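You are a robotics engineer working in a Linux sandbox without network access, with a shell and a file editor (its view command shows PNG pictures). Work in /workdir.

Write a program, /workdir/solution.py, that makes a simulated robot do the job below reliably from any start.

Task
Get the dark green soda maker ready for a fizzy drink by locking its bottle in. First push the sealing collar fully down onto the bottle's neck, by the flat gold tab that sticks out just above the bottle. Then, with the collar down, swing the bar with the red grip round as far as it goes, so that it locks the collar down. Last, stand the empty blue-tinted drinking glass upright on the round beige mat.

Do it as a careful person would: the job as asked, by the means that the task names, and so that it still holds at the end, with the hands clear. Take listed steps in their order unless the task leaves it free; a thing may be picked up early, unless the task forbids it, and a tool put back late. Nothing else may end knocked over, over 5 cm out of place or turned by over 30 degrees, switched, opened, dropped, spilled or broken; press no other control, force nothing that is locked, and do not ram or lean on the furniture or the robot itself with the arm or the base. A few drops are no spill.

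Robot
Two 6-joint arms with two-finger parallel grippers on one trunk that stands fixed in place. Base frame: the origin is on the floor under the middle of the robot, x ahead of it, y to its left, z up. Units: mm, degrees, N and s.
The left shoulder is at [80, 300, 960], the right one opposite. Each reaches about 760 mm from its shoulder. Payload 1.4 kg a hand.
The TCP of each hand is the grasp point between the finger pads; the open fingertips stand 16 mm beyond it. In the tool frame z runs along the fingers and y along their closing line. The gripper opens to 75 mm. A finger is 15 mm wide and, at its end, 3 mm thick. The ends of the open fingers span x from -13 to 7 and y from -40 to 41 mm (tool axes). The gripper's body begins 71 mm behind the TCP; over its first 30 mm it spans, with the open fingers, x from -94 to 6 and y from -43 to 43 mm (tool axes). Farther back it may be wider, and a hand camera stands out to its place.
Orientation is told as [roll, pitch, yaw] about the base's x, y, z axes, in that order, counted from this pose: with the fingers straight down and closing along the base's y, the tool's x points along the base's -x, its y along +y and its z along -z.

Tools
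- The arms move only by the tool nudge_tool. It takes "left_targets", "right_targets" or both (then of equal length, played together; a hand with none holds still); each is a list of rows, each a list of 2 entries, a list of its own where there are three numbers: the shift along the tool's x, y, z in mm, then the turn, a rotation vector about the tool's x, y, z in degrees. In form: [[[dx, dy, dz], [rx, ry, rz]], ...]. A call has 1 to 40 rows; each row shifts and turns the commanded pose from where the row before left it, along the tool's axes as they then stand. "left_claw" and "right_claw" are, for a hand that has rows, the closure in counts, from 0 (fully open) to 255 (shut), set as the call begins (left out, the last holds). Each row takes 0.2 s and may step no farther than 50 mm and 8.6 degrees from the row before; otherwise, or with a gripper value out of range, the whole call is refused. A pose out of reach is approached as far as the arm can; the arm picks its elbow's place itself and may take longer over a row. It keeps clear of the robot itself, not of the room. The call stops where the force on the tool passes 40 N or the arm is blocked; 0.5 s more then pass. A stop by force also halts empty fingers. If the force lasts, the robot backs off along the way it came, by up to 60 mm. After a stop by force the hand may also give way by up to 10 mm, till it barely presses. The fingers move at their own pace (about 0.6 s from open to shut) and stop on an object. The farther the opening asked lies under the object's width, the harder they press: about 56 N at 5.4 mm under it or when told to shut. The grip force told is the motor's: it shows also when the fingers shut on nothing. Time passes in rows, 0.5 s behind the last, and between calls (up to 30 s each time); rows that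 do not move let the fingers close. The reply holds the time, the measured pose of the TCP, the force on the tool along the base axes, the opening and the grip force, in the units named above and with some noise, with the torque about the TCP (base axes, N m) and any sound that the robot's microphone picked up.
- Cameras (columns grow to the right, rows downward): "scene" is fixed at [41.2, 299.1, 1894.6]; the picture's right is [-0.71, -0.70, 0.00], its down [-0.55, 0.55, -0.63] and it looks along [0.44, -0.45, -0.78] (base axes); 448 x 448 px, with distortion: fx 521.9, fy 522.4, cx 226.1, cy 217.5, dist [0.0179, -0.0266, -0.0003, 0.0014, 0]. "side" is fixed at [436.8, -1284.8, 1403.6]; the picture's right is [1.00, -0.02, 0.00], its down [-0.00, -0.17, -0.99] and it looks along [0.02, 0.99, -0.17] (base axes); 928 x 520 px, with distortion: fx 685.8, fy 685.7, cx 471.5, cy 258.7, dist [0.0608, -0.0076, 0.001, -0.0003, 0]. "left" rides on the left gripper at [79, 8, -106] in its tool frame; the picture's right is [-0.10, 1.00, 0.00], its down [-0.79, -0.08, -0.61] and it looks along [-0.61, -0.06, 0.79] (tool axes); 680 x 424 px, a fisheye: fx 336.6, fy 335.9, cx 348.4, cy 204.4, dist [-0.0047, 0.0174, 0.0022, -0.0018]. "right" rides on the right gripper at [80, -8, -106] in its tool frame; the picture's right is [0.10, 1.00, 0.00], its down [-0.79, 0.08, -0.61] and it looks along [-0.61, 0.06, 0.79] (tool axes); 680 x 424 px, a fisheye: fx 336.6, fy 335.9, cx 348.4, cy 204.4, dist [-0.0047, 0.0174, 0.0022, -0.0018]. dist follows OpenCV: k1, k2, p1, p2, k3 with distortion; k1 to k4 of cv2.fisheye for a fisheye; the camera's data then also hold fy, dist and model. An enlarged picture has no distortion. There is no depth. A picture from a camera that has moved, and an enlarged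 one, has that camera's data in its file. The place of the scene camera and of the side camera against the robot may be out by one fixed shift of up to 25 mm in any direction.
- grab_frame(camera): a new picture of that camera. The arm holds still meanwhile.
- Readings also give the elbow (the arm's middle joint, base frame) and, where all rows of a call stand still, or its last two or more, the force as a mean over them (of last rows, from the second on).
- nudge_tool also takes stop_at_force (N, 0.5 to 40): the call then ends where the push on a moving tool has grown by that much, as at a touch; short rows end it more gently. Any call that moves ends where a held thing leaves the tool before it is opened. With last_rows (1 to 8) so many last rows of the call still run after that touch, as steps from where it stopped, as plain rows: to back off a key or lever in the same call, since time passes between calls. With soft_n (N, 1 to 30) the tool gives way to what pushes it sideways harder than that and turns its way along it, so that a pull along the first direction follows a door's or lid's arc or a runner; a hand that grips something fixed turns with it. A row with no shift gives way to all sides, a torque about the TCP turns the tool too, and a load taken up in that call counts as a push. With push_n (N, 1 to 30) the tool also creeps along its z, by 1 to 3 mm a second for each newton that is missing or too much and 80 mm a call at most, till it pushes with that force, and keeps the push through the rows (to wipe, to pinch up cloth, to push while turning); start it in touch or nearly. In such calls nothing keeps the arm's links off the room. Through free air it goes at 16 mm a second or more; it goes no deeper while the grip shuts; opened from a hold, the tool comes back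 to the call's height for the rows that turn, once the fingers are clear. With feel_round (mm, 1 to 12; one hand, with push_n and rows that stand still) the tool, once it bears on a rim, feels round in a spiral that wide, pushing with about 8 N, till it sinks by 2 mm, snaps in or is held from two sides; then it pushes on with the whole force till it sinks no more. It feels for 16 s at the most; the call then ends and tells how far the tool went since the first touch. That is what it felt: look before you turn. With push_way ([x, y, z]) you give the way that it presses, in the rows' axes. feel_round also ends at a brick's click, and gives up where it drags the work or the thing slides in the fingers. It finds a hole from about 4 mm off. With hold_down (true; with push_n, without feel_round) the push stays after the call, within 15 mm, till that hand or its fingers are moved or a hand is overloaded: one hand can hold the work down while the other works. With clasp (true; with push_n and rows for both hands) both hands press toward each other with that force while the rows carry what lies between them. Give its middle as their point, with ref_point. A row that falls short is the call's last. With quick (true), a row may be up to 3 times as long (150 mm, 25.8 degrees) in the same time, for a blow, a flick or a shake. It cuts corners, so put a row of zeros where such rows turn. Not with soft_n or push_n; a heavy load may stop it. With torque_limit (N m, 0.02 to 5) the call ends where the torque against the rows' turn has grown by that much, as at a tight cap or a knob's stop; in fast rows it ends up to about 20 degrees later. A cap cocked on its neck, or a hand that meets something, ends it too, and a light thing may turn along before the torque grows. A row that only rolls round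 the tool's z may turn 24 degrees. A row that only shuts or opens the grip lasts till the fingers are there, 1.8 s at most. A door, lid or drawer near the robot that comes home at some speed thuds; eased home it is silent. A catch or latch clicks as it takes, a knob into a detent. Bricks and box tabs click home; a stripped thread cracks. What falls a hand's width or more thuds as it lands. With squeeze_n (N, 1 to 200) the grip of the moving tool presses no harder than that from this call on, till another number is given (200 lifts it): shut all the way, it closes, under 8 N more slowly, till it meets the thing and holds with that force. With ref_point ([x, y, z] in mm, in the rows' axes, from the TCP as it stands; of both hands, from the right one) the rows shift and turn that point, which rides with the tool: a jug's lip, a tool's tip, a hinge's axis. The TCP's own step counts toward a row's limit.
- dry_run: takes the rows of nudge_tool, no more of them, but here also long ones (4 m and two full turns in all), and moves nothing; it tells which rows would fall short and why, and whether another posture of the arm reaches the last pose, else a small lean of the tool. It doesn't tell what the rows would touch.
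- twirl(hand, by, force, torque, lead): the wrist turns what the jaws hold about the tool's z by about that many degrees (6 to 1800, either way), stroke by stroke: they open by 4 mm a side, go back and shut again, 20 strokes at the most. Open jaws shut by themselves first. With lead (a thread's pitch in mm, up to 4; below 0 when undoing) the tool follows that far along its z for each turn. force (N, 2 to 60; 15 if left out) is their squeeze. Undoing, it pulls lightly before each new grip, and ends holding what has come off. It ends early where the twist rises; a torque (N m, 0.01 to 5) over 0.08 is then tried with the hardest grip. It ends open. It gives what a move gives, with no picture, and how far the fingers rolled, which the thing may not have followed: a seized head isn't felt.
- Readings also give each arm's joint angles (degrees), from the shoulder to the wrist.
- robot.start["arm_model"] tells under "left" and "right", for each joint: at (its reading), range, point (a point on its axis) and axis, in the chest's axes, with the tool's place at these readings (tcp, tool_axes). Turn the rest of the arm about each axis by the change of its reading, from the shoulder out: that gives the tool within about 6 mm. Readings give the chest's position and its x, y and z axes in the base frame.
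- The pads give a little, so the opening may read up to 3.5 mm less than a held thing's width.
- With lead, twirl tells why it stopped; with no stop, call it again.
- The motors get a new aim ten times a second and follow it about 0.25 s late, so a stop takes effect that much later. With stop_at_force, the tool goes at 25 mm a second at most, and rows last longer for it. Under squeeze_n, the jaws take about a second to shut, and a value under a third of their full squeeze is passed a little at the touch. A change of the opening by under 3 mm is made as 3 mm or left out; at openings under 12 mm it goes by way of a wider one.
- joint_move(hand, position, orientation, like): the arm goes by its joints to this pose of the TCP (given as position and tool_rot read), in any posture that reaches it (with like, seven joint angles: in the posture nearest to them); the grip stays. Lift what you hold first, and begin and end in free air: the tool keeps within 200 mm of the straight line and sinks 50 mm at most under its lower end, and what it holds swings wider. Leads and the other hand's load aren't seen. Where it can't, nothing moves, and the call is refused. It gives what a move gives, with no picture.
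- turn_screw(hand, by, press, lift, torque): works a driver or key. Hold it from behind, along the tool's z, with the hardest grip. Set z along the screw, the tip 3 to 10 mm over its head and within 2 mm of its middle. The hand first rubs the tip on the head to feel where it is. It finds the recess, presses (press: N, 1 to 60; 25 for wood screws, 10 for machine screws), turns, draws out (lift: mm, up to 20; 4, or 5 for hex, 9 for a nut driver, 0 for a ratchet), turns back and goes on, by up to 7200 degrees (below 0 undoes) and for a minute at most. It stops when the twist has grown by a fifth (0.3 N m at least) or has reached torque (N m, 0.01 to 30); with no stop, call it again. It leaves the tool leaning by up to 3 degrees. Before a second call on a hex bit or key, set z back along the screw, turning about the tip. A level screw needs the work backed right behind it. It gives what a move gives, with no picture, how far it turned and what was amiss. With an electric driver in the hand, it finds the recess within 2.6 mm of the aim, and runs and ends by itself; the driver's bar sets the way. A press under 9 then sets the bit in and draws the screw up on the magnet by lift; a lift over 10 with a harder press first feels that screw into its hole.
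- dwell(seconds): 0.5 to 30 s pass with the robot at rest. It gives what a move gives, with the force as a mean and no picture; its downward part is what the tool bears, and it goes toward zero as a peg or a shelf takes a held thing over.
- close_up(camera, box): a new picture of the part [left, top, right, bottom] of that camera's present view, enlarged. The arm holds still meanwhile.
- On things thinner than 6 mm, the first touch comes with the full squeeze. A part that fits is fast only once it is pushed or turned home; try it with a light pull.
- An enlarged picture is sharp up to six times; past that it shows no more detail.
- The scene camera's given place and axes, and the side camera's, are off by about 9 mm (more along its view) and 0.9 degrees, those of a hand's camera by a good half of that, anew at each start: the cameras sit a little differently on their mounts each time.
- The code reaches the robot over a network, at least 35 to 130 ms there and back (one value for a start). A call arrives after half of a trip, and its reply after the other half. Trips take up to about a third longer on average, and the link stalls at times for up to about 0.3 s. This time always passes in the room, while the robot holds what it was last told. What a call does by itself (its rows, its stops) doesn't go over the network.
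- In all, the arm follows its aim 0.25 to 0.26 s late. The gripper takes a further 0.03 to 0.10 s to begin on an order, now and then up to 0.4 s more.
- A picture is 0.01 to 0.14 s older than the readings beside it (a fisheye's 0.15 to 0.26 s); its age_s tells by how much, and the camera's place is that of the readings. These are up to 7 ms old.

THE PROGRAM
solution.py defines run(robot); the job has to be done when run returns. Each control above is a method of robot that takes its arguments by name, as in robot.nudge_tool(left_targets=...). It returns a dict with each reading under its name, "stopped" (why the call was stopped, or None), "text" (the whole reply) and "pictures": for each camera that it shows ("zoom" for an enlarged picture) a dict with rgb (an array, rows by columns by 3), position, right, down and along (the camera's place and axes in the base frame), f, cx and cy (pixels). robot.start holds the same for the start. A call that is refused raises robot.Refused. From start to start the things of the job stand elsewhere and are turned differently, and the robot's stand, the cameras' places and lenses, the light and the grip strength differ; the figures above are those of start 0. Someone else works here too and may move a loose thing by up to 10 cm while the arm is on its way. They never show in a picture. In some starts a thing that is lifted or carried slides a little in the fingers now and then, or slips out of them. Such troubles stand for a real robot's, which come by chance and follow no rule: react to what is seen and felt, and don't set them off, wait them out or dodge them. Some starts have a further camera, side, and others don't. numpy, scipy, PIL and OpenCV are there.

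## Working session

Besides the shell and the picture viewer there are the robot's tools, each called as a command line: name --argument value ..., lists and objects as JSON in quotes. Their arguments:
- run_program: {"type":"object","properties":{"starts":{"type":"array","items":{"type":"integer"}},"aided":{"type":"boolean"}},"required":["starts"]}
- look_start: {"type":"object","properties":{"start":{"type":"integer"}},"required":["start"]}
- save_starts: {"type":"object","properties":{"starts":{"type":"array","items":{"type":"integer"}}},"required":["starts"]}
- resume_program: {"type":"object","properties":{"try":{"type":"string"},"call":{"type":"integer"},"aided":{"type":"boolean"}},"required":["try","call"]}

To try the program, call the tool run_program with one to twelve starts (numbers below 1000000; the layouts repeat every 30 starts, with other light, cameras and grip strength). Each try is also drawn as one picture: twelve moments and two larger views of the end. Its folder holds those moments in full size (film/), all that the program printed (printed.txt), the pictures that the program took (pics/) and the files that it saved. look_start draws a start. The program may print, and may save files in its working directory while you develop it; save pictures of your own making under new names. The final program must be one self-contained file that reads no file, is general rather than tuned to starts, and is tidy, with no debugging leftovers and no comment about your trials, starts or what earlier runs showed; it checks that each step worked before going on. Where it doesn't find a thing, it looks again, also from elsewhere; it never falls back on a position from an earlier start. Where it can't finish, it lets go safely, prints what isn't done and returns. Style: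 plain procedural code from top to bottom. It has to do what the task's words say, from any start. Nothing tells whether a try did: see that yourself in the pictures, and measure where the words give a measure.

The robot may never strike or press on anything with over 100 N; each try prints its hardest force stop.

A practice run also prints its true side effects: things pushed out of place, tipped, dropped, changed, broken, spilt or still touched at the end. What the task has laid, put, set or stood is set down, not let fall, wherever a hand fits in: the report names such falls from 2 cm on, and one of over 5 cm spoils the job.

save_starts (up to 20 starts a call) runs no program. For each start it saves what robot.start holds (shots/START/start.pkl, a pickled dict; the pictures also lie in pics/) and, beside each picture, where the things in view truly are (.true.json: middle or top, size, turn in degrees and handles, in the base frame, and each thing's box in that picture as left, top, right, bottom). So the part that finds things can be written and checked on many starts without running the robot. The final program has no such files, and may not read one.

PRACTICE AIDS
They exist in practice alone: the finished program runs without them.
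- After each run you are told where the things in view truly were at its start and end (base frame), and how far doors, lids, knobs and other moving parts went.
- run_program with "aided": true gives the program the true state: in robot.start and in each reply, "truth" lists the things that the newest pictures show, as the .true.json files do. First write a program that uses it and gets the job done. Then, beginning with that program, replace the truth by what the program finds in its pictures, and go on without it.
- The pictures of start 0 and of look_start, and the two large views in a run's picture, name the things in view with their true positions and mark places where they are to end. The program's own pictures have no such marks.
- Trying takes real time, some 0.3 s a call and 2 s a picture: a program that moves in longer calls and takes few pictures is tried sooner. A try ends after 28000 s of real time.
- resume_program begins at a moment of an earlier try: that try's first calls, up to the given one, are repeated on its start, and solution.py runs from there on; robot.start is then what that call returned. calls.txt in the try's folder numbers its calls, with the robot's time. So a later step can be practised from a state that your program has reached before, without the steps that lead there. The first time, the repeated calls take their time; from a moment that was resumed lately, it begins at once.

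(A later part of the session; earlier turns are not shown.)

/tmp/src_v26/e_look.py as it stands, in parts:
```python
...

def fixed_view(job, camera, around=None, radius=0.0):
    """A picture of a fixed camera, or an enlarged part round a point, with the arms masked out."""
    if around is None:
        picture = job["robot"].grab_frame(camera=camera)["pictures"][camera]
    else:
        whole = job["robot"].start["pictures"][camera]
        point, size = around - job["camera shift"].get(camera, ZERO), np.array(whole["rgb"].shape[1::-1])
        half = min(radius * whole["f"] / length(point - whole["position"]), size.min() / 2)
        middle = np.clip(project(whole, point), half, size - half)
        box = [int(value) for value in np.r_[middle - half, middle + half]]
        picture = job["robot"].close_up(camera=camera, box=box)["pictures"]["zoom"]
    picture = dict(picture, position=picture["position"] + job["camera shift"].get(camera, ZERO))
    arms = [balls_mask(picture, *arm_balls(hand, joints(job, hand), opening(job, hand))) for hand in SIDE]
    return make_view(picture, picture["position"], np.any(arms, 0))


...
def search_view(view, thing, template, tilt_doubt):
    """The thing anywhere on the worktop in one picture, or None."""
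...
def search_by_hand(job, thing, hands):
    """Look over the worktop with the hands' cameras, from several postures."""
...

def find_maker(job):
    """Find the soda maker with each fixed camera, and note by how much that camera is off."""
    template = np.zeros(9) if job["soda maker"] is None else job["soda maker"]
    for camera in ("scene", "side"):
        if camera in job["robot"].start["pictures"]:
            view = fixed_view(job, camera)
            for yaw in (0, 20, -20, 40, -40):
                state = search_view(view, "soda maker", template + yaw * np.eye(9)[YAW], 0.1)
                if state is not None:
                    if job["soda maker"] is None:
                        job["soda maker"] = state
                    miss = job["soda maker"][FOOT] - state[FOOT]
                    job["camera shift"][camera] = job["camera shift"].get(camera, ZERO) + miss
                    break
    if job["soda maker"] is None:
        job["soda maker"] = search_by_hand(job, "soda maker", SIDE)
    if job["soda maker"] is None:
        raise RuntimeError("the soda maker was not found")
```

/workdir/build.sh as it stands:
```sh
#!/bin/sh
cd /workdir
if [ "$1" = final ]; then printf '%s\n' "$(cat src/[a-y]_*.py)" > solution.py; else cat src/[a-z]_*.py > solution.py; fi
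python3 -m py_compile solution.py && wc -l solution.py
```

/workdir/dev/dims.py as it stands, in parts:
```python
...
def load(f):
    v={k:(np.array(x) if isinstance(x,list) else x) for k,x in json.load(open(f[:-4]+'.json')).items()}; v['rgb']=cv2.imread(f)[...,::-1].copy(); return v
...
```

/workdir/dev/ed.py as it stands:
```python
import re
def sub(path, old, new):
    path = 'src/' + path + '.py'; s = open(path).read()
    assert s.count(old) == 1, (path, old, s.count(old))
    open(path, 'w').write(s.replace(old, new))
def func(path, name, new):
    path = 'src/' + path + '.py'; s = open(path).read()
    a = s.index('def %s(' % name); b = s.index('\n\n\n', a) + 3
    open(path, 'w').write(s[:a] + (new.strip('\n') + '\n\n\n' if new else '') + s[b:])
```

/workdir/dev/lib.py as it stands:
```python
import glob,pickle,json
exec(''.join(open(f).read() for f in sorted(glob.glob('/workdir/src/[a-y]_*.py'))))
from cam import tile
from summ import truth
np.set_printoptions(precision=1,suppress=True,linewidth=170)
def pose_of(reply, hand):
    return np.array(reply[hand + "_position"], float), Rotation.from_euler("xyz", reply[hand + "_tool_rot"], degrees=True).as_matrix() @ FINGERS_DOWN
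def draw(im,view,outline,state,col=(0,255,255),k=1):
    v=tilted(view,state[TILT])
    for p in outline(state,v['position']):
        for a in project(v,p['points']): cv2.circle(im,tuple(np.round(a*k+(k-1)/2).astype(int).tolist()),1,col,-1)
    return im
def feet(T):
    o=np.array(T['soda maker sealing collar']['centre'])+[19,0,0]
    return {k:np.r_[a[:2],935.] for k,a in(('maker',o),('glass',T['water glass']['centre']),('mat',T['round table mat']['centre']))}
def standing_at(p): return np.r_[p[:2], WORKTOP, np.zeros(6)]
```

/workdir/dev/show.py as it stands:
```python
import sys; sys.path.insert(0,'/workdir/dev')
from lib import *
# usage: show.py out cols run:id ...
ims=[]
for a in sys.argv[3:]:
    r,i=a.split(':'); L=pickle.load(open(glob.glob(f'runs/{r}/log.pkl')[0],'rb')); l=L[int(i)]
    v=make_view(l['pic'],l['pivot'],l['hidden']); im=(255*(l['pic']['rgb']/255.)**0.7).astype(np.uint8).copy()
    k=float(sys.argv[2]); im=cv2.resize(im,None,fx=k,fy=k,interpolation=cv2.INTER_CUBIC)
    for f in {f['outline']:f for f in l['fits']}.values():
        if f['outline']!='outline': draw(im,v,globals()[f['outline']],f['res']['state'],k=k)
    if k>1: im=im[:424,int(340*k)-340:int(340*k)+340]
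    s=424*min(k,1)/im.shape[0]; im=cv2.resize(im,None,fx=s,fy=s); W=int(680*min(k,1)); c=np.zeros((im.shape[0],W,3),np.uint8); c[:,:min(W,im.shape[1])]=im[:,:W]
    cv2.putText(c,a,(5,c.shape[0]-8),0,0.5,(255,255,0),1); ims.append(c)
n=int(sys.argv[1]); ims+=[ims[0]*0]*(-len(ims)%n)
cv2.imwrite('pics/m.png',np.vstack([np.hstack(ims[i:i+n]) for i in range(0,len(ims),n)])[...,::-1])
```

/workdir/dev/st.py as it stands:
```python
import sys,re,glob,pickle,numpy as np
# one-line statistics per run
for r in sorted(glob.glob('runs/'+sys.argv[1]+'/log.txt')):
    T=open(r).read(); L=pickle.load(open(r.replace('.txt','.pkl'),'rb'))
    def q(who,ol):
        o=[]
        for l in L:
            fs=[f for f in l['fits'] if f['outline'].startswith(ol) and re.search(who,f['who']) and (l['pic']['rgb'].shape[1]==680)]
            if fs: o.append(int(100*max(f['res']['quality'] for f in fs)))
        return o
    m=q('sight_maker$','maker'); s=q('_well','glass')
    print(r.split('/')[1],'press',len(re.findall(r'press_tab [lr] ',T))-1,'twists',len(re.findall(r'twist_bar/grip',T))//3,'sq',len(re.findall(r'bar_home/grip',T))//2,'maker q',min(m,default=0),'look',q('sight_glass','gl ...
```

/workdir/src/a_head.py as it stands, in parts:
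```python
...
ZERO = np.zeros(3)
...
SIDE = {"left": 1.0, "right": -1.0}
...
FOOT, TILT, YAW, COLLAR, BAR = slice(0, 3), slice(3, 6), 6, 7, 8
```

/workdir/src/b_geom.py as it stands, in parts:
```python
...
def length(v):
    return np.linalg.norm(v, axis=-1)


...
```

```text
truly, at the start (base frame, mm): soda maker sealing collar middle [561.0, -50.0, 1187.0], slid to 0.3 (shut 0.0, open 8.0); soda maker lock bar middle [574.0, -109.0, 1194.0], turned to 0.0 degrees (shut 0.0, open 40.0); water glass middle [668.0, 109.0, 988.0], turned 14.0 degrees; round table mat middle [432.0, -277.0, 937.0], turned 5.0 degrees; back ring minus button middle [423.0, 277.0, 941.0], slid to -0.0 (shut 0.0, open 2.0); front ring plus button middle [423.0, 367.0, 941.0], slid to -0.0 (shut 0.0, open 2.0); back ring plus button middle [423.0, 217.0, 941.0], slid to -0.0 (shut 0.0, open 2.0); back ring switch middle [422.0, 185.0, 944.0], turned to -8.0 degrees (shut -8.0, open 8.0); front ring minus button middle [423.0, 427.0, 941.0], slid to -0.0 (shut 0.0, open 2.0); front ring switch middle [422.0, 459.0, 944.0], turned to -8.0 degrees (shut -8.0, open 8.0); cutlery drawer middle [483.0, 290.0, 756.0], slid to 0.0 (shut 0.0, open 377.0); coffee capsule lid middle [659.0, -400.0, 1161.0], turned to -0.0 degrees (shut 0.0, open 92.0); soda bottle middle [580.0, -50.0, 1062.0], turned -90.0 degrees
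truly, at the end (base frame, mm): soda maker sealing collar middle [561.0, -49.0, 1179.0], slid to 8.0 (shut 0.0, open 8.0); soda maker lock bar middle [560.0, -71.0, 1194.0], turned to 40.0 degrees (shut 0.0, open 40.0); water glass middle [417.0, -279.0, 992.0], turned -29.0 degrees; round table mat middle [432.0, -277.0, 937.0], turned 5.0 degrees; front ring plus button middle [423.0, 367.0, 941.0], slid to -0.0 (shut 0.0, open 2.0); back ring minus button middle [423.0, 277.0, 941.0], slid to -0.0 (shut 0.0, open 2.0); front ring minus button middle [423.0, 427.0, 941.0], slid to -0.0 (shut 0.0, open 2.0); front ring switch middle [422.0, 459.0, 944.0], turned to -8.0 degrees (shut -8.0, open 8.0); back ring plus button middle [423.0, 217.0, 941.0], slid to -0.0 (shut 0.0, open 2.0); back ring switch middle [422.0, 185.0, 944.0], turned to -8.0 degrees (shut -8.0, open 8.0); coffee capsule lid middle [659.0, -400.0, 1161.0], turned to -0.0 degrees (shut 0.0, open 92.0); soda bottle middle [580.0, -50.0, 1062.0], turned -90.0 degrees; soda maker gas button middle [590.0, -50.0, 1254.0], slid to -0.0 (shut 0.0, open 2.0); cutlery drawer middle [483.0, 290.0, 756.0], slid to 0.0 (shut 0.0, open 377.0)
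truly, parts that move: soda maker sealing collar slides from 0 (shut) to 8 (open) mm: 0.3 at the start, 0.3 to 8 on the way, 8 at the end; soda maker lock bar turns from 0 (shut) to 40 (open) degrees: 0 at the start, 0 to 40 on the way, 40 at the end; back ring minus button slides from 0 (shut) to 2 (open) mm: -0 at the start, -0 to -0 on the way, -0 at the end; front ring plus button slides from 0 (shut) to 2 (open) mm: -0 at the start, -0 to -0 on the way, -0 at the end; back ring plus button slides from 0 (shut) to 2 (open) mm: -0 at the start, -0 to -0 on the way, -0 at the end; back ring switch turns from -8 (shut) to 8 (open) degrees: -8 at the start, -8 to -8 on the way, -8 at the end; front ring minus button slides from 0 (shut) to 2 (open) mm: -0 at the start, -0 to -0 on the way, -0 at the end; front ring switch turns from -8 (shut) to 8 (open) degrees: -8 at the start, -8 to -8 on the way, -8 at the end
The bottle is locked in and the glass stands on the mat.

start 325: the program ran to its end; ended at 244 s after 184 calls; force stops 0; side effects: none; picture: runs/028_start325/film.png
truly, at the start (base frame, mm): soda maker sealing collar middle [661.0, -150.0, 1187.0], slid to 0.3 (shut 0.0, open 8.0); soda maker lock bar middle [674.0, -209.0, 1194.0], turned to 0.0 degrees (shut 0.0, open 40.0); water glass middle [766.0, 27.0, 988.0], turned 34.0 degrees; round table mat middle [575.0, -357.0, 937.0], turned -59.0 degrees; front ring plus button middle [523.0, 267.0, 941.0], slid to -0.0 (shut 0.0, open 2.0); back ring minus button middle [523.0, 177.0, 941.0], slid to -0.0 (shut 0.0, open 2.0); front ring minus button middle [523.0, 327.0, 941.0], slid to -0.0 (shut 0.0, open 2.0); front ring switch middle [522.0, 359.0, 944.0], turned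 to -8.0 degrees (shut -8.0, open 8.0); back ring plus button middle [523.0, 117.0, 941.0], slid to -0.0 (shut 0.0, open 2.0); back ring switch middle [522.0, 85.0, 944.0], turned to -8.0 degrees (shut -8.0, open 8.0); cutlery drawer middle [583.0, 190.0, 756.0], slid to 0.0 (shut 0.0, open 377.0); soda bottle middle [680.0, -150.0, 1062.0], turned -90.0 degrees; pan cupboard door middle [438.0, -330.0, 493.0], turned to 0.0 degrees (shut 0.0, open 90.0); tea towel drawer middle [599.0, 190.0, 560.0], slid to 0.0 (shut 0.0, open 377.0)
truly, at the end (base frame, mm): soda maker sealing collar middle [661.0, -151.0, 1179.0], slid to 8.0 (shut 0.0, open 8.0); soda maker lock bar middle [661.0, -173.0, 1194.0], turned to 40.0 degrees (shut 0.0, open 40.0); water glass middle [571.0, -360.0, 992.0], turned 2.0 degrees; round table mat middle [575.0, -357.0, 937.0], turned -59.0 degrees; front ring switch middle [522.0, 359.0, 944.0], turned to -8.0 degrees (shut -8.0, open 8.0); front ring minus button middle [523.0, 327.0, 941.0], slid to -0.0 (shut 0.0, open 2.0); front ring plus button middle [523.0, 267.0, 941.0], slid to -0.0 (shut 0.0, open 2.0); back ring minus button middle [523.0, 177.0, 941.0], slid to -0.0 (shut 0.0, open 2.0); back ring plus button middle [523.0, 117.0, 941.0], slid to -0.0 (shut 0.0, open 2.0); back ring switch middle [522.0, 85.0, 944.0], turned to -8.0 degrees (shut -8.0, open 8.0)
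truly, parts that move: soda maker sealing collar slides from 0 (shut) to 8 (open) mm: 0.3 at the start, 0.3 to 8 on the way, 8 at the end; soda maker lock bar turns from 0 (shut) to 40 (open) degrees: 0 at the start, 0 to 40 on the way, 40 at the end; front ring plus button slides from 0 (shut) to 2 (open) mm: -0 at the start, -0 to -0 on the way, -0 at the end; back ring minus button slides from 0 (shut) to 2 (open) mm: -0 at the start, -0 to -0 on the way, -0 at the end; front ring minus button slides from 0 (shut) to 2 (open) mm: -0 at the start, -0 to -0 on the way, -0 at the end; front ring switch turns from -8 (shut) to 8 (open) degrees: -8 at the start, -8 to -8 on the way, -8 at the end; back ring plus button slides from 0 (shut) to 2 (open) mm: -0 at the start, -0 to -0 on the way, -0 at the end; back ring switch turns from -8 (shut) to 8 (open) degrees: -8 at the start, -8 to -8 on the way, -8 at the end
The bottle is locked in and the glass stands on the mat.
```

```bash
cd /workdir && tail -32 runs/028_start321/log.txt | cut -c1-210; python3 dev/st.py '028*'; grep -h -o "\[['\"].*" runs/02[78]*/log.txt | sed 's/[0-9.]\+/N/g' | sort | uniq -c | sort -rn | cut -c1-220 | head -20
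```

```text
 mv 167.2 e_glass/take_glass/slide r [ 342.6 -140.4 1015.4] dq [ 0.3  0.6 -0.8 -0.4 -0.4  0.3] F [-1 -2 -2] w 74.9  
 mv 168.2 /take_glass/slide/settle r [ 346.6 -137.9 1020.2] dq [ 0.4  0.4 -0.5 -0.5 -0.4  0.5] F [-2 -2 -2] w 74.9  
 mv 170.3 e_glass/take_glass/slide r [ 376.1 -122.5 1015.3] dq [ 0.3  0.6 -1.  -0.1 -0.2  0.2] F [-2 -1 -2] w 74.9  
 mv 171.3 /take_glass/slide/settle r [ 381.  -117.7 1023.6] dq [ 0.3  0.4 -0.2 -0.2 -0.2  0.4] F [-1 -2 -1] w 74.9  
 mv 173.5 le_glass/take_glass/grip r [ 381.  -117.7 1023.7] dq [ 0.2  0.4 -0.2 -0.2 -0.   0.4] F [-1 -2  1] w 68.0  
 mv 175.4 e_glass/move_glass/slide r [ 373.4 -122.6 1049.3] dq [ 0.1 -0.9 -0.9 -2.1 -0.1  0.1] F [ 0 -1 -6] w 68.0  
FIT 47 s/sits_well/sight/locate glass [ 369.8 -124.1  977.4    0.5    5.3   -1.     0.     0.     0. ] q 0.86 rim 35/39 bottom 70/70 walls 37/58
 mv 176.7 lass/bring_to_goal/carry r [ 371.5 -162.3 1056.4] dq [ 0.1 -0.5 -0.4 -1.7 -0.1  0.3] F [ 1  2 -1] w 68.0  
FIT 48 y/sits_well/sight/locate glass [ 367.9 -163.1  985.     0.9    5.5   -0.9    0.     0.     0. ] q 0.94 rim 33/37 bottom 66/70 walls 58/58
 mv 177.9 lass/bring_to_goal/carry r [ 370.4 -200.4 1057.2] dq [-0.3 -0.5 -0.3 -1.7  0.1  0.3] F [2 2 0] w 68.0  
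FIT 49 y/sits_well/sight/locate glass [ 367.  -202.6  985.3    1.2    6.    -1.     0.     0.     0. ] q 0.82 rim 27/37 bottom 70/70 walls 50/66
 mv 179.1 lass/bring_to_goal/carry r [ 368.7 -238.7 1055.5] dq [-0.8 -0.8 -0.2 -2.1  0.6  0.3] F [2 1 0] w 68.0  
FIT 50 y/sits_well/sight/locate glass [ 363.7 -239.4  983.9    2.6    6.2   -1.     0.     0.     0. ] q 0.90 rim 29/37 bottom 66/66 walls 54/58
 mv 180.3 lass/bring_to_goal/carry r [ 368.1 -279.6 1056.2] dq [-0.4 -0.4 -0.5 -1.6  0.2  0.5] F [ 2  1 -1] w 68.0  
FIT 51 y/sits_well/sight/locate glass [ 363.6 -279.1  985.1    3.5    5.6   -0.9    0.     0.     0. ] q 0.84 rim 29/37 bottom 70/70 walls 41/58
 mv 181.6 /bring_to_goal/check_mat r [ 368.4 -280.4 1065.7] dq [ 0.1  0.1 -1.2 -1.4 -0.1  0.1] F [-2 -1 -4] w 68.0  
FIT 52 t/sight_mat/sight/locate mat_o [ 427.6 -276.4  947.6    2.5    6.5   -1.3    0.     0.     0. ] q 0.93 mat 38/38
 mv 182.8 /bring_to_goal/check_mat r [ 366.  -281.3 1053.3] dq [-0.1 -0.8 -0.1 -2.9  0.2  0.3] F [2 1 0] w 68.0  
 mv 184.0 lass/bring_to_goal/carry r [ 394.2 -278.8 1051.2] dq [-0.1 -0.1 -0.9 -2.9  0.1  0.4] F [-3 -1 -4] w 68.0  
FIT 53 y/sits_well/sight/locate glass [ 390.3 -279.3  979.5    3.     4.3   -1.     0.     0.     0. ] q 0.86 rim 27/37 bottom 70/70 walls 50/58
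 mv 185.2 lass/bring_to_goal/carry r [ 425.  -277.5 1052.5] dq [ 0.1  0.  -0.9 -2.9  0.   0.3] F [-2  0 -2] w 68.0  
FIT 54 y/sits_well/sight/locate glass [ 420.7 -277.   980.5    3.3    5.    -1.     0.     0.     0. ] q 0.90 rim 35/39 bottom 70/70 walls 45/58
 mv 186.1 /handle_glass/move_glass r [ 425.  -277.5 1052.4] dq [ 0.  -0.  -0.8 -3.   0.1  0.4] F [-2  0 -3] w 68.0  
 mv 188.0 ove_glass/set_down/slide r [ 425.2 -278.1 1034.2] dq [ 0.1 -0.2 -0.  -3.  -0.1  0.4] F [0 0 0] w 68.0  
 mv 189.6 ove_glass/set_down/slide r [ 422.6 -278.4 1027.5] dq [ 0.1  0.2  0.1 -0.9 -0.1  0.3] F [0 1 1] w 68.0  
 mv 190.5 ve_glass/set_down/let_go r [ 422.5 -278.7 1027.5] dq [ 0.2  0.  -0.  -0.  -0.2  0. ] F [0 2 0] w 68.0  
 mv 191.9 ass/set_down/let_go/grip r [ 422.6 -279.1 1027.2] dq [ 0.3  0.  -0.1  0.  -0.4  0. ] F [-2  1 -1] w 75.0  
 mv 194.7 wn/let_go/back_out/slide r [ 350.7 -283.5 1067.2] dq [ 0.2 -0.4 -0.4  0.3 -0.1  0. ] F [ 1  1 -3] w 75.0  
 mv 196.8 glass/sight_glass/travel r [ 294.7 -286.1 1094.7] dq [ 0.   0.2 -0.2  0.1 -0.   0.6] F [0 0 0] w 75.0  
FIT 55 sight_glass/sight/locate glass [ 423.2 -278.5  947.1    2.3    4.6   -1.7    0.     0.     0. ] q 0.99 rim 100/100 bottom 100/100 walls 95/100
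FIT 56 s/sight_mat/sight/locate mat_o [ 431.9 -277.8  943.1    2.     5.2   -1.6    0.     0.     0. ] q 1.00 mat 81/81
 mv 198.4 ss_on_mat/draw_in/travel r [ 287.  -339.7 1140.3] dq [-0.1  0.1 -0.1  0.2 -0.2  0.7] F [-1  1 -4] w 75.0  
028_start303 press 6 twists 1 sq 1 maker q 74 look [97, 98, 93, 97] take [] held 65 12 mat [97, 100] byhand 0 stops 1
028_start307 press 1 twists 1 sq 1 maker q 69 look [96, 91, 94] take [] held 58 11 mat [89, 100] byhand 0 stops 1
028_start309 press 4 twists 1 sq 1 maker q 79 look [93, 89] take [] held 76 8 mat [100, 100] byhand 0 stops 1
028_start310 press 1 twists 1 sq 1 maker q 74 look [90, 95] take [] held 74 7 mat [82, 100] byhand 0 stops 1
028_start311 press 3 twists 1 sq 1 maker q 70 look [100, 92] take [] held 83 8 mat [62, 100] byhand 0 stops 1
028_start312 press 4 twists 1 sq 1 maker q 72 look [97, 95] take [] held 76 7 mat [93, 100] byhand 0 stops 1
028_start313 press 4 twists 1 sq 1 maker q 72 look [96, 91] take [] held 70 9 mat [94, 100] byhand 1 stops 1
028_start314 press 3 twists 1 sq 1 maker q 74 look [97, 94] take [] held 65 8 mat [79, 100] byhand 0 stops 1
028_start319 press 5 twists 1 sq 1 maker q 76 look [97, 93, 96, 98] take [] held 57 13 mat [76, 100] byhand 1 stops 1
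028_start320 press 6 twists 1 sq 1 maker q 73 look [93, 93, 96] take [] held 79 11 mat [66, 100] byhand 0 stops 1
028_start321 press 5 twists 1 sq 1 maker q 78 look [97, 91, 91, 98] take [] held 82 11 mat [92, 100] byhand 0 stops 1
028_start325 press 4 twists 1 sq 1 maker q 77 look [92, 70, 84, 93, 92] take [] held 61 15 mat [39, 76, 100, 96, 100] byhand 0 stops 1
     27 ['heard: click']
     11 ['heard: click', 'stopped in row N (right hand): the held thing left the tool; the commanded pose is now the measured one']
     10 ['heard: click', 'stopped in row N (left hand): the held thing left the tool; the commanded pose is now the measured one']
      1 ['stopped in row N (left hand): the held thing left the tool; the commanded pose is now the measured one']
```

```bash
cd /workdir && tail -62 runs/028_start325/log.txt | grep -v "reach_for_glass" | sed 's/ dq \[[^]]*\]//; s/ \+/ /g' | cut -c1-170
```

```text
FIT 46 _mat/search_fixed/locate mat_o [ 530.1 -425. 947.2 -0. 0. 0. 0. 0. 0. ] q 0.95 mat 72/76
 mv 176.5 /bring_to_goal/check_mat r [ 517.4 -357.8 1033.9] F [ 3 0 -2] w 71.0 
 mv 177.7 lass/bring_to_goal/carry r [ 503.2 -388.1 1035.6] F [ 3 0 -1] w 71.0 
FIT 47 y/sits_well/sight/locate glass [ 497.9 -388. 953.4 1.2 -3.2 0.8 0. 0. 0. ] q 0.78 rim 35/54 bottom 0/0 walls 62/62
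FIT 47 y/sits_well/sight/locate glass [ 497. -387.8 952.7 1.2 -2.8 0.8 0. 0. 0. ] q 0.71 rim 35/54 bottom 0/0 walls 50/62
 mv 178.9 lass/bring_to_goal/carry r [ 496.7 -405.2 1037. ] F [ 3 0 -1] w 71.0 
FIT 48 y/sits_well/sight/locate glass [ 490.2 -403.8 954. 0.8 -2.2 0.8 0. 0. 0. ] q 0.84 rim 43/52 bottom 0/0 walls 54/62
 mv 182.2 /bring_to_goal/check_mat r [ 496.7 -405.5 1047.1] F [-4 1 -5] w 71.0 
FIT 49 t/sight_mat/sight/locate mat_o [ 533.7 -388.1 950.1 -2.3 -5.9 -1.2 0. 0. 0. ] q 0.76 mat 31/33
 mv 185.5 /bring_to_goal/check_mat r [ 494.9 -404.4 1034.2] F [4 0 0] w 71.0 
 mv 186.8 lass/bring_to_goal/carry r [ 516.6 -395.1 1032.8] F [-4 0 -3] w 71.0 
FIT 50 y/sits_well/sight/locate glass [ 512.1 -395.1 950.4 0.6 -2.6 0.8 0. 0. 0. ] q 0.77 rim 41/58 bottom 0/0 walls 54/62
 mv 187.9 lass/bring_to_goal/carry r [ 531.7 -389.6 1035.5] F [-5 0 -3] w 71.0 
FIT 51 y/sits_well/sight/locate glass [ 527.9 -389.7 953. 1. -1.5 0.8 0. 0. 0. ] q 0.70 rim 37/58 bottom 0/0 walls 50/62
FIT 51 y/sits_well/sight/locate glass [ 527.3 -389.8 952.8 1.2 -1.5 0.8 0. 0. 0. ] q 0.68 rim 37/58 bottom 0/0 walls 50/66
 mv 188.8 /handle_glass/move_glass r [ 531.7 -389.6 1035.5] F [-3 1 -3] w 71.0 
 mv 190.8 ove_glass/set_down/slide r [ 532.6 -390.7 1019. ] F [0 0 1] w 71.0 
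 mv 192.6 ove_glass/set_down/slide r [ 529.6 -389.9 1005.9] F [-1 0 0] w 71.0 
 mv 193.8 ove_glass/set_down/slide r [ 531.3 -390.1 1005.5] F [0 0 2] w 71.0 
 mv 195.0 ove_glass/set_down/slide r [ 533.2 -391. 1005.1] F [0 0 3] w 71.0 
 mv 196.0 ve_glass/set_down/let_go r [ 533.1 -391.8 1005.5] F [-2 0 0] w 71.0 
 mv 197.2 ass/set_down/let_go/grip r [ 533.1 -391.3 1005.4] F [-1 0 1] w 75.0 
 mv 200.0 wn/let_go/back_out/slide r [ 455.4 -375.4 1025.4] F [3 1 0] w 75.0 
 mv 204.2 glass/sight_glass/travel r [ 403.5 -364.5 1093.2] F [-3 1 -3] w 75.0 
FIT 52 sight_glass/sight/locate glass [ 526.1 -390.5 926.7 1.8 -4.1 -0.3 0. 0. 0. ] q 0.94 rim 100/100 bottom 100/100 walls 75/100
FIT 53 s/sight_mat/sight/locate mat_o [ 571.6 -367.5 927.6 1.1 -3.8 -2.9 0. 0. 0. ] q 1.00 mat 56/56
FIT 54 h_for_glass/sight/locate glass [ 525.7 -387.4 927. 1.9 -4. 0.3 0. 0. 0. ] q 0.92 rim 100/100 bottom 83/83 walls 70/100
FIT 55 h_for_glass/sight/locate glass [ 526.3 -387.2 927.6 2. -4. 0.3 0. 0. 0. ] q 0.89 rim 87/100 bottom 100/100 walls 79/100
FIT 56 h_for_glass/sight/locate glass [ 524.7 -387.5 927.3 2. -3.3 0.4 0. 0. 0. ] q 0.89 rim 83/100 bottom 100/100 walls 87/100
FIT 57 h_for_glass/sight/locate glass [ 525.7 -388.2 927.4 1.7 -3.6 0.4 0. 0. 0. ] q 0.66 rim 45/100 bottom 91/100 walls 79/100
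FIT 58 h_for_glass/sight/locate glass [ 525. -390.2 928.4 1.9 -4.1 -0.2 0. 0. 0. ] q 0.71 rim 50/100 bottom 100/100 walls 75/87
 mv 214.0 e_glass/take_glass/slide r [ 486.5 -382.4 996.6] F [-3 2 -2] w 75.0 
 mv 216.4 e_glass/take_glass/slide r [ 524.2 -390.5 997.9] F [-3 1 0] w 75.0 
 mv 218.4 le_glass/take_glass/grip r [ 524.6 -390.2 998.4] F [-2 1 0] w 69.5 
 mv 220.6 e_glass/move_glass/slide r [ 516.1 -388.7 1020.4] F [ 4 0 -2] w 69.5 
 mv 221.6 /move_glass/slide/settle r [ 514.9 -387.9 1025.8] F [ 0 -1 -4] w 69.5 
FIT 59 s/sits_well/sight/locate glass [ 514.8 -387.9 955.5 1.7 -3.5 -0.2 0. 0. 0. ] q 0.84 rim 37/47 bottom 79/79 walls 41/58
 mv 222.9 lass/bring_to_goal/carry r [ 515.4 -361.5 1026.3] F [ 3 -1 -1] w 69.5 
FIT 60 y/sits_well/sight/locate glass [ 515.4 -361.6 956.1 1.5 -3.6 -0.2 0. 0. 0. ] q 0.85 rim 37/47 bottom 75/75 walls 45/58
 mv 224.4 /bring_to_goal/check_mat r [ 514. -362.9 1035.7] F [-9 0 -7] w 69.5 
FIT 61 t/sight_mat/sight/locate mat_o [ 580.3 -356.1 925.4 2. -3.8 -0.9 0. 0. 0. ] q 0.97 mat 44/45
 mv 225.9 /bring_to_goal/check_mat r [ 513.8 -361.2 1025.8] F [ 4 0 -1] w 69.5 
 mv 227.2 lass/bring_to_goal/carry r [ 544.9 -359.6 1028.2] F [-4 0 -4] w 69.5 
FIT 62 y/sits_well/sight/locate glass [ 544.8 -359.3 958. 1.6 -3.6 -0.2 0. 0. 0. ] q 0.80 rim 31/45 bottom 75/75 walls 41/58
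 mv 228.7 lass/bring_to_goal/carry r [ 579.2 -357.4 1028.3] F [-5 1 -5] w 69.5 
FIT 63 y/sits_well/sight/locate glass [ 578.3 -357.2 958. 2.1 -2.9 -0.1 0. 0. 0. ] q 0.85 rim 33/45 bottom 75/75 walls 50/58
 mv 229.6 /handle_glass/move_glass r [ 579.2 -357.4 1028.3] F [-6 0 -4] w 69.5 
 mv 231.6 ove_glass/set_down/slide r [ 579.3 -358.5 1012.1] F [0 0 0] w 69.5 
 mv 233.2 ove_glass/set_down/slide r [ 575.2 -358.4 999.3] F [1 0 3] w 69.5 
 mv 234.4 ove_glass/set_down/slide r [ 578.7 -358.4 998.3] F [-2 0 1] w 69.5 
 mv 235.4 ve_glass/set_down/let_go r [ 578.5 -359.5 998.7] F [-3 1 -3] w 69.5 
 mv 236.6 ass/set_down/let_go/grip r [ 578.6 -358.8 998.6] F [0 1 0] w 75.0 
 mv 239.4 wn/let_go/back_out/slide r [ 517.3 -350.6 1050.7] F [ 4 -2 1] w 75.0 
 mv 241.4 glass/sight_glass/travel r [ 451.9 -343.2 1088.9] F [-1 0 -2] w 75.0 
FIT 64 sight_glass/sight/locate glass [ 579.5 -360.5 926.9 2.2 -3.9 -0.7 0. 0. 0. ] q 0.93 rim 100/100 bottom 100/100 walls 70/100
FIT 65 s/sight_mat/sight/locate mat_o [ 575.7 -356.8 925. 2.2 -3.6 -0.6 0. 0. 0. ] q 1.00 mat 63/63
 mv 243.7 ss_on_mat/draw_in/travel r [ 289.6 -340.1 1142.2] F [1 0 3] w 75.0 
```

```bash
cd /workdir && for r in 303 319; do echo $r; grep -E "carry|set_down|let_go|sight_glass" runs/028_start$r/log.txt | sed 's/ dq \[[^]]*\]//; s/ \+/ /g; s/ 0\. 0\. 0\. \]/]/' | grep -B3 -A6 "sits_well [lr] " | cut -c1-160; done
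```

```text
303
319
 mv 113.9 glass/sight_glass/travel l [ 522.2 245.9 1094.7] F [-5 0 -4] w 75.1 
FIT 29 sight_glass/sight/locate glass [658.4 207.8 926.6 2. -1.7 0.2] q 0.98 rim 100/100 bottom 100/100 walls 91/100
 mv 136.0 lass/bring_to_goal/carry l [ 511.6 198.6 1024.1] F [3 0 0] w 67.3 
 mv 136.8 _to_goal/carry/sits_well l [ 511.6 198.6 1024.1] F [ 3 -1 0] w 67.3 
 mv 139.1 lass/bring_to_goal/carry l [ 408.6 157.5 1022.8] F [-3 1 -4] w 66.7 
 mv 139.8 _to_goal/carry/sits_well l [ 408.6 157.5 1022.8] F [-4 2 -4] w 66.7 
 mv 141.9 ove_glass/set_down/slide l [ 409.4 157.9 1026.2] F [-1 -1 -5] w 66.7 
 mv 143.2 ove_glass/set_down/slide l [ 402.7 160.8 1020.6] F [-1 0 -2] w 66.7 
 mv 144.4 ove_glass/set_down/slide l [ 401.5 161.5 1014.8] F [0 0 0] w 66.7 
 mv 145.5 ove_glass/set_down/slide l [ 401.1 161.8 1007. ] F [ 0 -1 0] w 66.7 
 mv 146.7 ove_glass/set_down/slide l [400.4 162. 998.3] F [0 0 0] w 66.7 
 mv 147.9 ove_glass/set_down/slide l [402.7 161.3 993.8] F [0 0 1] w 66.7 
--
 mv 216.4 lass/bring_to_goal/carry r [ 497.5 -103.6 1035.1] F [-4 -1 -4] w 69.3 
 mv 217.6 lass/bring_to_goal/carry r [ 527.9 -123.9 1035.5] F [-4 -2 -4] w 69.3 
 mv 218.9 lass/bring_to_goal/carry r [ 557.6 -144.6 1036.3] F [-9 -1 -8] w 68.7 
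 mv 219.6 _to_goal/carry/sits_well r [ 557.5 -144.5 1036.4] F [-6 0 -4] w 68.7 
 mv 220.7 lass/bring_to_goal/carry r [ 572.8 -154.2 1036.9] F [ 0 0 -2] w 68.7 
 mv 225.2 lass/bring_to_goal/carry r [ 603.5 -146.7 1036.9] F [-6 -1 -6] w 68.7 
 mv 226.8 lass/bring_to_goal/carry r [ 635.2 -138.4 1038.2] F [-12 -4 -7] w 68.7 
 mv 229.4 ove_glass/set_down/slide r [ 635.1 -137.8 1013.2] F [-2 0 -2] w 68.7 
 mv 230.9 ove_glass/set_down/slide r [ 635.2 -137.8 1010. ] F [-3 0 0] w 68.7 
 mv 231.9 ve_glass/set_down/let_go r [ 635.2 -137.5 1010.1] F [0 0 0] w 68.7 
```

```bash
cd /workdir && grep -E "mat_o|find_maker|take_bearings|arings" runs/028_start325/log.txt | sed 's/ dq \[[^]]*\]//; s/ \+/ /g' | cut -c1-190; grep -B14 "^FIT 46" runs/028_start325/log.txt | sed 's/ dq \[[^]]*\]//; s/ \+/ /g' | cut -c1-170; rm -f pics/m.png; python3 dev/show.py 3 0.7 028_start325:45 028_start325:46 028_start325:49
```

```text
FIT 2 find_maker/search_view maker [ 693.5 -159. 937.1 -0. 0.1 -0. -0.3 0. -0. ] q 0.87 head 75/100 tab 85/100 grip 100/100 button 100/100 foot 96/100
FIT 2 find_maker/search_view maker [ 528.9 -236. 935.6 -0. 0. 0. -0. -0. 0. ] q 0.27 head 61/100 tab 0/100 grip 0/100 button 10/100 foot 0/100
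FIT 2 find_maker/search_view maker [ 662.1 -157.7 936. 0. 0. 0. 0.1 -0. 0. ] q 0.37 head 37/100 tab 35/100 grip 0/100 button 60/100 foot 51/100
FIT 3 find_maker/search_view maker [ 692.3 -146. 938.7 -0. 0.1 -0. -0.1 0. 0. ] q 0.73 head 50/60 tab 0/50 grip 100/100 button 40/50 foot 51/70
FIT 3 find_maker/search_view maker [ 392.9 -512.9 936. -0. 0. 0. -8.7 0. 0. ] q 0.13 head 0/100 tab 51/100 grip 0/100 button 10/100 foot 0/89
FIT 3 find_maker/search_view maker [ 699.7 -142.8 937.4 -0. 0. -0. -0.2 0. -0. ] q 0.68 head 50/60 tab 0/53 grip 100/100 button 35/50 foot 40/70
FIT 17 t/find_maker/search_view maker [ 693.8 -158.9 936.9 -0. 0. -0. -0.1 6.5 39.9] q 0.87 head 80/100 tab 72/100 grip 100/100 button 100/100 foot 96/100
FIT 17 t/find_maker/search_view maker [ 529.6 -236.7 935.2 0. 0. 0. -0. 6.5 39.9] q 0.25 head 55/100 tab 0/100 grip 0/100 button 10/100 foot 0/100
FIT 17 t/find_maker/search_view maker [ 662.7 -157.9 935.9 0. 0. 0. -0.2 6.5 39.9] q 0.37 head 38/100 tab 32/100 grip 0/100 button 60/100 foot 55/100
FIT 18 t/find_maker/search_view maker [ 691.6 -165.9 939.6 -0. 0.1 0. 2.1 6.5 39.9] q 0.47 head 32/51 tab 0/50 grip 0/100 button 65/85 foot 78/89
FIT 18 t/find_maker/search_view maker [ 411.4 -544. 935.3 0. 0. 0. -12.8 6.5 39.9] q 0.13 head 0/100 tab 29/100 grip 0/100 button 45/100 foot 0/89
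FIT 18 t/find_maker/search_view maker [ 779.6 -487. 934.8 -0. -0. -0. 3. 6.5 39.9] q 0.14 head 0/100 tab 64/100 grip 0/100 button 0/100 foot 0/100
FIT 18 t/find_maker/search_view maker [ 696.5 -163.9 938.8 -0. 0.1 -0. 2.2 6.5 39.9] q 0.34 head 8/34 tab 0/55 grip 0/100 button 75/85 foot 46/85
FIT 18 t/find_maker/search_view maker [ 398.9 -615.3 935.1 0. 0. -0. 17.5 6.5 39.9] q 0.20 head 0/100 tab 62/100 grip 0/100 button 25/100 foot 0/55
FIT 18 t/find_maker/search_view maker [ 430.1 -567.3 935.4 -0. 0. 0. 16.5 6.5 39.9] q 0.14 head 0/100 tab 14/100 grip 0/100 button 60/100 foot 0/93
FIT 18 t/find_maker/search_view maker [ 402.9 -544.5 936.5 -0. 0. -0. -27.2 6.5 39.9] q 0.17 head 0/100 tab 48/100 grip 0/100 button 50/100 foot 0/84
FIT 18 t/find_maker/search_view maker [ 698.9 -135.1 938.2 -0. 0.1 0. -12.2 6.5 39.9] q 0.51 head 50/60 tab 0/33 grip 0/54 button 45/55 foot 37/74
FIT 18 t/find_maker/search_view maker [ 401. -655.1 934.6 0. -0. -0. -15. 6.5 39.9] q 0.20 head 0/100 tab 73/100 grip 0/100 button 0/100 foot 0/41
FIT 18 t/find_maker/search_view maker [ 756.6 -177.7 935.9 -0. 0. 0. 24.9 6.5 39.9] q 0.23 head 35/100 tab 23/100 grip 0/100 button 40/100 foot 12/59
FIT 18 t/find_maker/search_view maker [ 621.3 -230.4 936.8 -0. 0. -0. 55.9 6.5 39.9] q 0.27 head 35/53 tab 42/100 grip 0/100 button 15/100 foot 11/88
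FIT 18 t/find_maker/search_view maker [ 798.9 -157.2 934.5 0. -0. -0. 50.1 6.5 39.9] q 0.27 head 36/63 tab 0/100 grip 0/100 button 55/100 foot 14/53
FIT 18 t/find_maker/search_view maker [ 391.2 -546. 938.5 -0. 0. -0. -32.2 6.5 39.9] q 0.18 head 0/100 tab 44/100 grip 0/100 button 55/100 foot 0/76
FIT 18 t/find_maker/search_view maker [ 721. -108. 935.8 0. 0. 0. -25.1 6.5 39.9] q 0.55 head 48/61 tab 0/10 grip 0/0 button 25/35 foot 29/59
FIT 18 t/find_maker/search_view maker [ 399.6 -658.1 934.9 -0. 0. -0. -18. 6.5 39.9] q 0.19 head 0/100 tab 73/100 grip 0/100 button 0/100 foot 0/41
FIT 20 find/search_fixed/locate mat_o [ 574.4 -366.6 953.9 -0. 0. -0. 0. 0. 0. ] q 1.00 mat 100/100
 mv 110.7 arings/view_maker/travel l [ 535.7 -90.7 1219. ] F [ 2 -2 3] w 75.0 
 mv 125.5 arings/view_maker/travel r [ 491.1 -188.2 1216.1] F [-3 -1 -5] w 74.6 
FIT 41 t/sight_mat/sight/locate mat_o [ 591. -365.7 922.8 -0.8 -4.2 -0.2 0. 0. 0. ] q 0.36 mat 15/16
FIT 41 t/sight_mat/sight/locate mat_o [ 594.3 -365.3 924.3 -0.6 -5.5 -0.2 0. 0. 0. ] q 0.40 mat 16/18
FIT 42 _mat/search_fixed/locate mat_o [ 572.2 -366.5 938.9 0. 0. 0. 0. 0. 0. ] q 0.69 mat 29/30
FIT 44 _mat/search_fixed/locate mat_o [ 572.8 -366.6 937.6 0. 0. -0. 0. 0. 0. ] q 0.69 mat 29/29
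FIT 45 _mat/search_fixed/locate mat_o [898. -95.9 932.6 0. -0. -0. 0. 0. 0. ] q 0.57 mat 27/48
FIT 46 _mat/search_fixed/locate mat_o [ 530.1 -425. 947.2 -0. 0. 0. 0. 0. 0. ] q 0.95 mat 72/76
FIT 49 t/sight_mat/sight/locate mat_o [ 533.7 -388.1 950.1 -2.3 -5.9 -1.2 0. 0. 0. ] q 0.76 mat 31/33
FIT 53 s/sight_mat/sight/locate mat_o [ 571.6 -367.5 927.6 1.1 -3.8 -2.9 0. 0. 0. ] q 1.00 mat 56/56
FIT 61 t/sight_mat/sight/locate mat_o [ 580.3 -356.1 925.4 2. -3.8 -0.9 0. 0. 0. ] q 0.97 mat 44/45
FIT 65 s/sight_mat/sight/locate mat_o [ 575.7 -356.8 925. 2.2 -3.6 -0.6 0. 0. 0. ] q 1.00 mat 63/63
 mv 165.2 lass/bring_to_goal/carry r [ 531.2 -238.8 1036.6] F [ 4 2 -3] w 71.0 
FIT 37 y/sits_well/sight/locate glass [ 534.3 -240.1 953.8 1.9 3.6 0.8 0. 0. 0. ] q 0.76 rim 43/62 bottom 0/0 walls 58/66
 mv 166.5 lass/bring_to_goal/carry r [ 526.8 -276.9 1036.4] F [ 5 1 -1] w 71.0 
FIT 38 y/sits_well/sight/locate glass [ 522.3 -277.5 954.9 2. -2.2 0.9 0. 0. 0. ] q 0.79 rim 43/60 bottom 0/0 walls 54/58
 mv 167.8 lass/bring_to_goal/carry r [ 523.5 -317.7 1036.4] F [ 4 1 -2] w 71.0 
FIT 39 y/sits_well/sight/locate glass [ 523.5 -318.2 950.5 0.5 6. 0.9 0. 0. 0. ] q 0.67 rim 37/60 bottom 0/0 walls 54/70
 mv 169.2 lass/bring_to_goal/carry r [ 517.9 -357. 1035.2] F [ 3 0 -3] w 71.0 
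FIT 40 y/sits_well/sight/locate glass [ 529.7 -357.3 956. 0.9 3.5 0.7 0. 0. 0. ] q 0.61 rim 45/68 bottom 8/41 walls 50/66
 mv 172.5 /bring_to_goal/check_mat r [ 517.9 -357.4 1045.7] F [-4 0 -5] w 71.0 
FIT 41 t/sight_mat/sight/locate mat_o [ 591. -365.7 922.8 -0.8 -4.2 -0.2 0. 0. 0. ] q 0.36 mat 15/16
FIT 41 t/sight_mat/sight/locate mat_o [ 594.3 -365.3 924.3 -0.6 -5.5 -0.2 0. 0. 0. ] q 0.40 mat 16/18
FIT 42 _mat/search_fixed/locate mat_o [ 572.2 -366.5 938.9 0. 0. 0. 0. 0. 0. ] q 0.69 mat 29/30
FIT 44 _mat/search_fixed/locate mat_o [ 572.8 -366.6 937.6 0. 0. -0. 0. 0. 0. ] q 0.69 mat 29/29
FIT 45 _mat/search_fixed/locate mat_o [898. -95.9 932.6 0. -0. -0. 0. 0. 0. ] q 0.57 mat 27/48
FIT 46 _mat/search_fixed/locate mat_o [ 530.1 -425. 947.2 -0. 0. 0. 0. 0. 0. ] q 0.95 mat 72/76
```

View /workdir/pics/m.png

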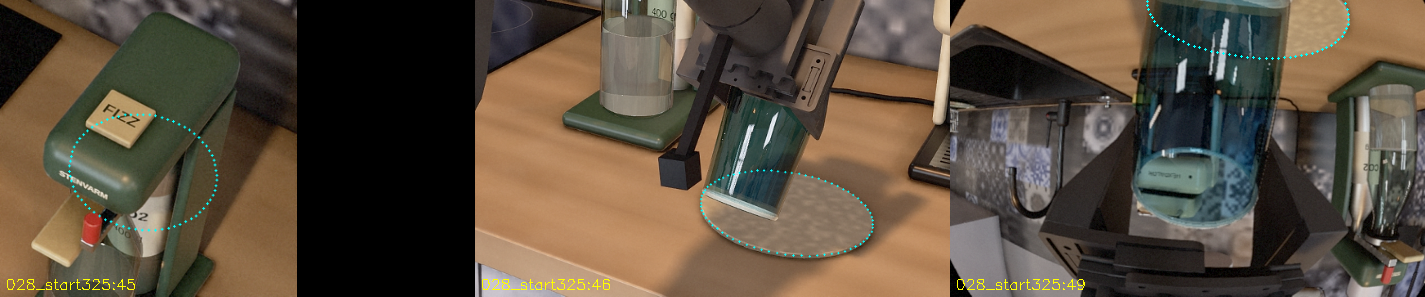

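```bash
cd /workdir && python3 - <<'E'
exec(open('dev/ed.py').read())
func('e_look','find_maker','''def find_maker(job):
    """Find the soda maker with the fixed cameras, or else with those on the hands."""
    for camera in fixed_cameras(job):
        view = fixed_view(job, camera)
        for yaw in (0, 20, -20, 40, -40):
            state = search_view(view, "soda maker", yaw * np.eye(9)[YAW], 0.1)
            if state is not None:
                return state
    state = search_by_hand(job, "soda maker", SIDE)
    if state is None:
        raise RuntimeError("the soda maker was not found")
    return state


def align_cameras(job):
    """Note by how much each fixed camera is off, from where it sees the soda maker that a hand has measured."""
    maker = job["soda maker"]
    for camera in fixed_cameras(job):
        seen = search_view(fixed_view(job, camera), "soda maker", maker, 0.1)
        if seen is not None and abs(seen[YAW] - maker[YAW]) < 6 and length((maker - seen)[FOOT]) < 70:
            job["camera shift"][camera] = job["camera shift"].get(camera, ZERO) + (maker - seen)[FOOT]
''')
sub('e_look','''def fixed_view(job, camera, around=None, radius=0.0):''','''def fixed_cameras(job):
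    return [camera for camera in ("scene", "side") if camera in job["robot"].start["pictures"]]


def fixed_view(job, camera, around=None, radius=0.0):''')
sub('h_run','''        find_maker(job)
''','''        job["soda maker"] = find_maker(job)
''')
sub('g_glass','''            find_maker(job)
''','''            align_cameras(job)
''')
E
./build.sh; tail -35 src/e_look.py; python3 - <<'E'
import glob,pickle,numpy as np
np.set_printoptions(precision=0,suppress=True)
rows=[]
for f in sorted(glob.glob('/workdir/runs/02[1-8]*/log.pkl')):
    L=pickle.load(open(f,'rb'))
    last=None; o=[]
    for i,v in enumerate(L):
        fs=[x for x in v['fits'] if x['outline']=='maker_outline']
        if not fs: continue
        if 'find_maker' in fs[0]['who']:
            b=max(fs[:3],key=lambda x:x['res']['quality'])
            s=b['res']['state']; cam='sc' if v['pic']['rgb'].shape[1]==448 else 'si'
            if last is None: rows.append((f,cam,0,b['res']['quality'],0,s[6]))
            else: rows.append((f,cam,1,b['res']['quality'],np.linalg.norm((s-last)[:2]),s[6]-last[6]))
        else: last=fs[-1]['res']['state']
for cam in('sc','si'):
  for k in (0,1):
    r=np.array([x[3:] for x in rows if x[1]==cam and x[2]==k]); ok=r[:,0]>0.55
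    print(cam,k,len(r),'ok',ok.sum(),'q',np.percentile(100*r[:,0],[0,5,50]),'miss',np.percentile(r[ok,1],[50,95,100]),'yaw',np.percentile(10*abs(r[ok,2]),[50,95,100]))
E
```

```text
1297 solution.py
    return None


def find(job, thing, hands):
    state = search_fixed(job, thing)
    if state is None:
        state = search_by_hand(job, thing, hands)
    if state is None:
        raise RuntimeError(f"the {thing} was not found")
    job[thing] = state


def find_maker(job):
    """Find the soda maker with the fixed cameras, or else with those on the hands."""
    for camera in fixed_cameras(job):
        view = fixed_view(job, camera)
        for yaw in (0, 20, -20, 40, -40):
            state = search_view(view, "soda maker", yaw * np.eye(9)[YAW], 0.1)
            if state is not None:
                return state
    state = search_by_hand(job, "soda maker", SIDE)
    if state is None:
        raise RuntimeError("the soda maker was not found")
    return state


def align_cameras(job):
    """Note by how much each fixed camera is off, from where it sees the soda maker that a hand has measured."""
    maker = job["soda maker"]
    for camera in fixed_cameras(job):
        seen = search_view(fixed_view(job, camera), "soda maker", maker, 0.1)
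        if seen is not None and abs(seen[YAW] - maker[YAW]) < 6 and length((maker - seen)[FOOT]) < 70:
            job["camera shift"][camera] = job["camera shift"].get(camera, ZERO) + (maker - seen)[FOOT]


sc 0 61 ok 61 q [73. 82. 91.] miss [0. 0. 0.] yaw [ 5. 14. 20.]
sc 1 65 ok 65 q [69. 80. 89.] miss [22. 62. 77.] yaw [ 4. 13. 19.]
si 0 61 ok 61 q [63. 70. 88.] miss [0. 0. 0.] yaw [ 6. 17. 66.]
si 1 65 ok 64 q [47. 66. 87.] miss [21. 60. 71.] yaw [ 15.  62. 101.]
```

```bash
cd /workdir && python3 - <<'E'
exec(open('dev/ed.py').read())
sub('e_look','''abs(seen[YAW] - maker[YAW]) < 6 and length((maker - seen)[FOOT]) < 70:''','''abs(seen[YAW] - maker[YAW]) < 8:''')
E
./build.sh; for r in 313 319; do grep -E "search_fixed|by_hand" runs/028_start$r/log.txt | sed 's/ dq \[[^]]*\]//; s/ \+/ /g' | cut -c1-170; done
```

```text
1297 solution.py
FIT 20 find/search_fixed/locate mat_o [ 528.8 -114.7 934.7 -0. -0. -0. 0. 0. 0. ] q 1.00 mat 90/90
FIT 22 find/search_fixed/locate glass [688.8 51.1 935.7 0. 0. 0. 0. 0. 0. ] q 0.23 rim 12/100 bottom 0/100 walls 66/100
FIT 23 find/search_fixed/locate glass [688.2 40. 945.2 -0. 0. 0. 0. 0. 0. ] q 0.26 rim 18/100 bottom 0/100 walls 66/100
FIT 25 find/search_fixed/locate glass [640. 169.4 941.4 -0. 0. 0. 0. 0. 0. ] q 0.57 rim 97/100 bottom 20/100 walls 12/100
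FIT 26 find/search_fixed/locate glass [635.1 155. 945.1 -0. 0. 0. 0. 0. 0. ] q 0.55 rim 95/100 bottom 25/100 walls 4/100
 mv 109.9 nd/search_by_hand/travel l [ 229.5 254.1 1146.5] F [ 0 2 -3] w 75.0 
FIT 27 arch_by_hand/search_view glass [646.4 178.9 932.7 1.7 -0.7 -0.2 0. 0. 0. ] q 1.00 rim 100/100 bottom 100/100 walls 100/100
FIT 27 arch_by_hand/search_view glass [676.8 168.5 936.6 0.1 0.2 -0.1 0. 0. 0. ] q 0.39 rim 25/100 bottom 25/100 walls 79/100
FIT 27 arch_by_hand/search_view glass [590.1 46.1 937.8 1.6 -1. -0.1 0. 0. 0. ] q 0.32 rim 22/100 bottom 12/100 walls 70/100
FIT 20 find/search_fixed/locate mat_o [ 638.5 -137.2 934.1 0. 0. 0. 0. 0. 0. ] q 0.95 mat 76/80
FIT 22 find/search_fixed/locate glass [738.2 115.7 951.8 -0. 0. 0. 0. 0. 0. ] q 0.31 rim 18/100 bottom 0/100 walls 87/100
FIT 23 find/search_fixed/locate glass [713.2 66.3 938.2 -0. -0. 0. 0. 0. 0. ] q 0.31 rim 10/100 bottom 8/100 walls 95/100
FIT 25 find/search_fixed/locate glass [658.8 217. 928.5 0. -0. 0. 0. 0. 0. ] q 0.47 rim 75/100 bottom 29/100 walls 8/100
FIT 26 find/search_fixed/locate glass [ 640.8 -434.7 942.9 -0. 0. -0. 0. 0. 0. ] q 0.20 rim 39/100 bottom 0/100 walls 0/100
 mv 107.8 nd/search_by_hand/travel l [ 231. 253.6 1146. ] F [ 1 2 -2] w 75.1 
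FIT 27 arch_by_hand/search_view glass [655.2 221.9 928.4 1.2 -2.2 0.3 0. 0. 0. ] q 0.96 rim 91/93 bottom 91/100 walls 87/91
FIT 27 arch_by_hand/search_view glass [656.7 216. 933. 0.2 -0.5 0. 0. 0. 0. ] q 0.34 rim 22/93 bottom 8/100 walls 75/87
FIT 27 arch_by_hand/search_view glass [ 513.9 -740. 936.3 -0.3 -0.1 -0.4 0. 0. 0. ] q 0.53 rim 97/100 bottom 0/100 walls 16/100
```

```bash
cd /workdir && ./build.sh final && awk 'length > 120 {print FNR": "length}' solution.py; grep -n -E "open\(|pickle|truth|print" solution.py; md5sum solution.py
```

```text
1253 solution.py
1226:        print(f"The {hand} arm stays where it is: {trouble}.")
1249:        print("The bottle is locked in and the glass stands on the mat.")
1251:        print(f"Not done: {', '.join(steps)} ({trouble}).")
ff20dbb9a74ddb6a178dffff5233c1a5  solution.py
```

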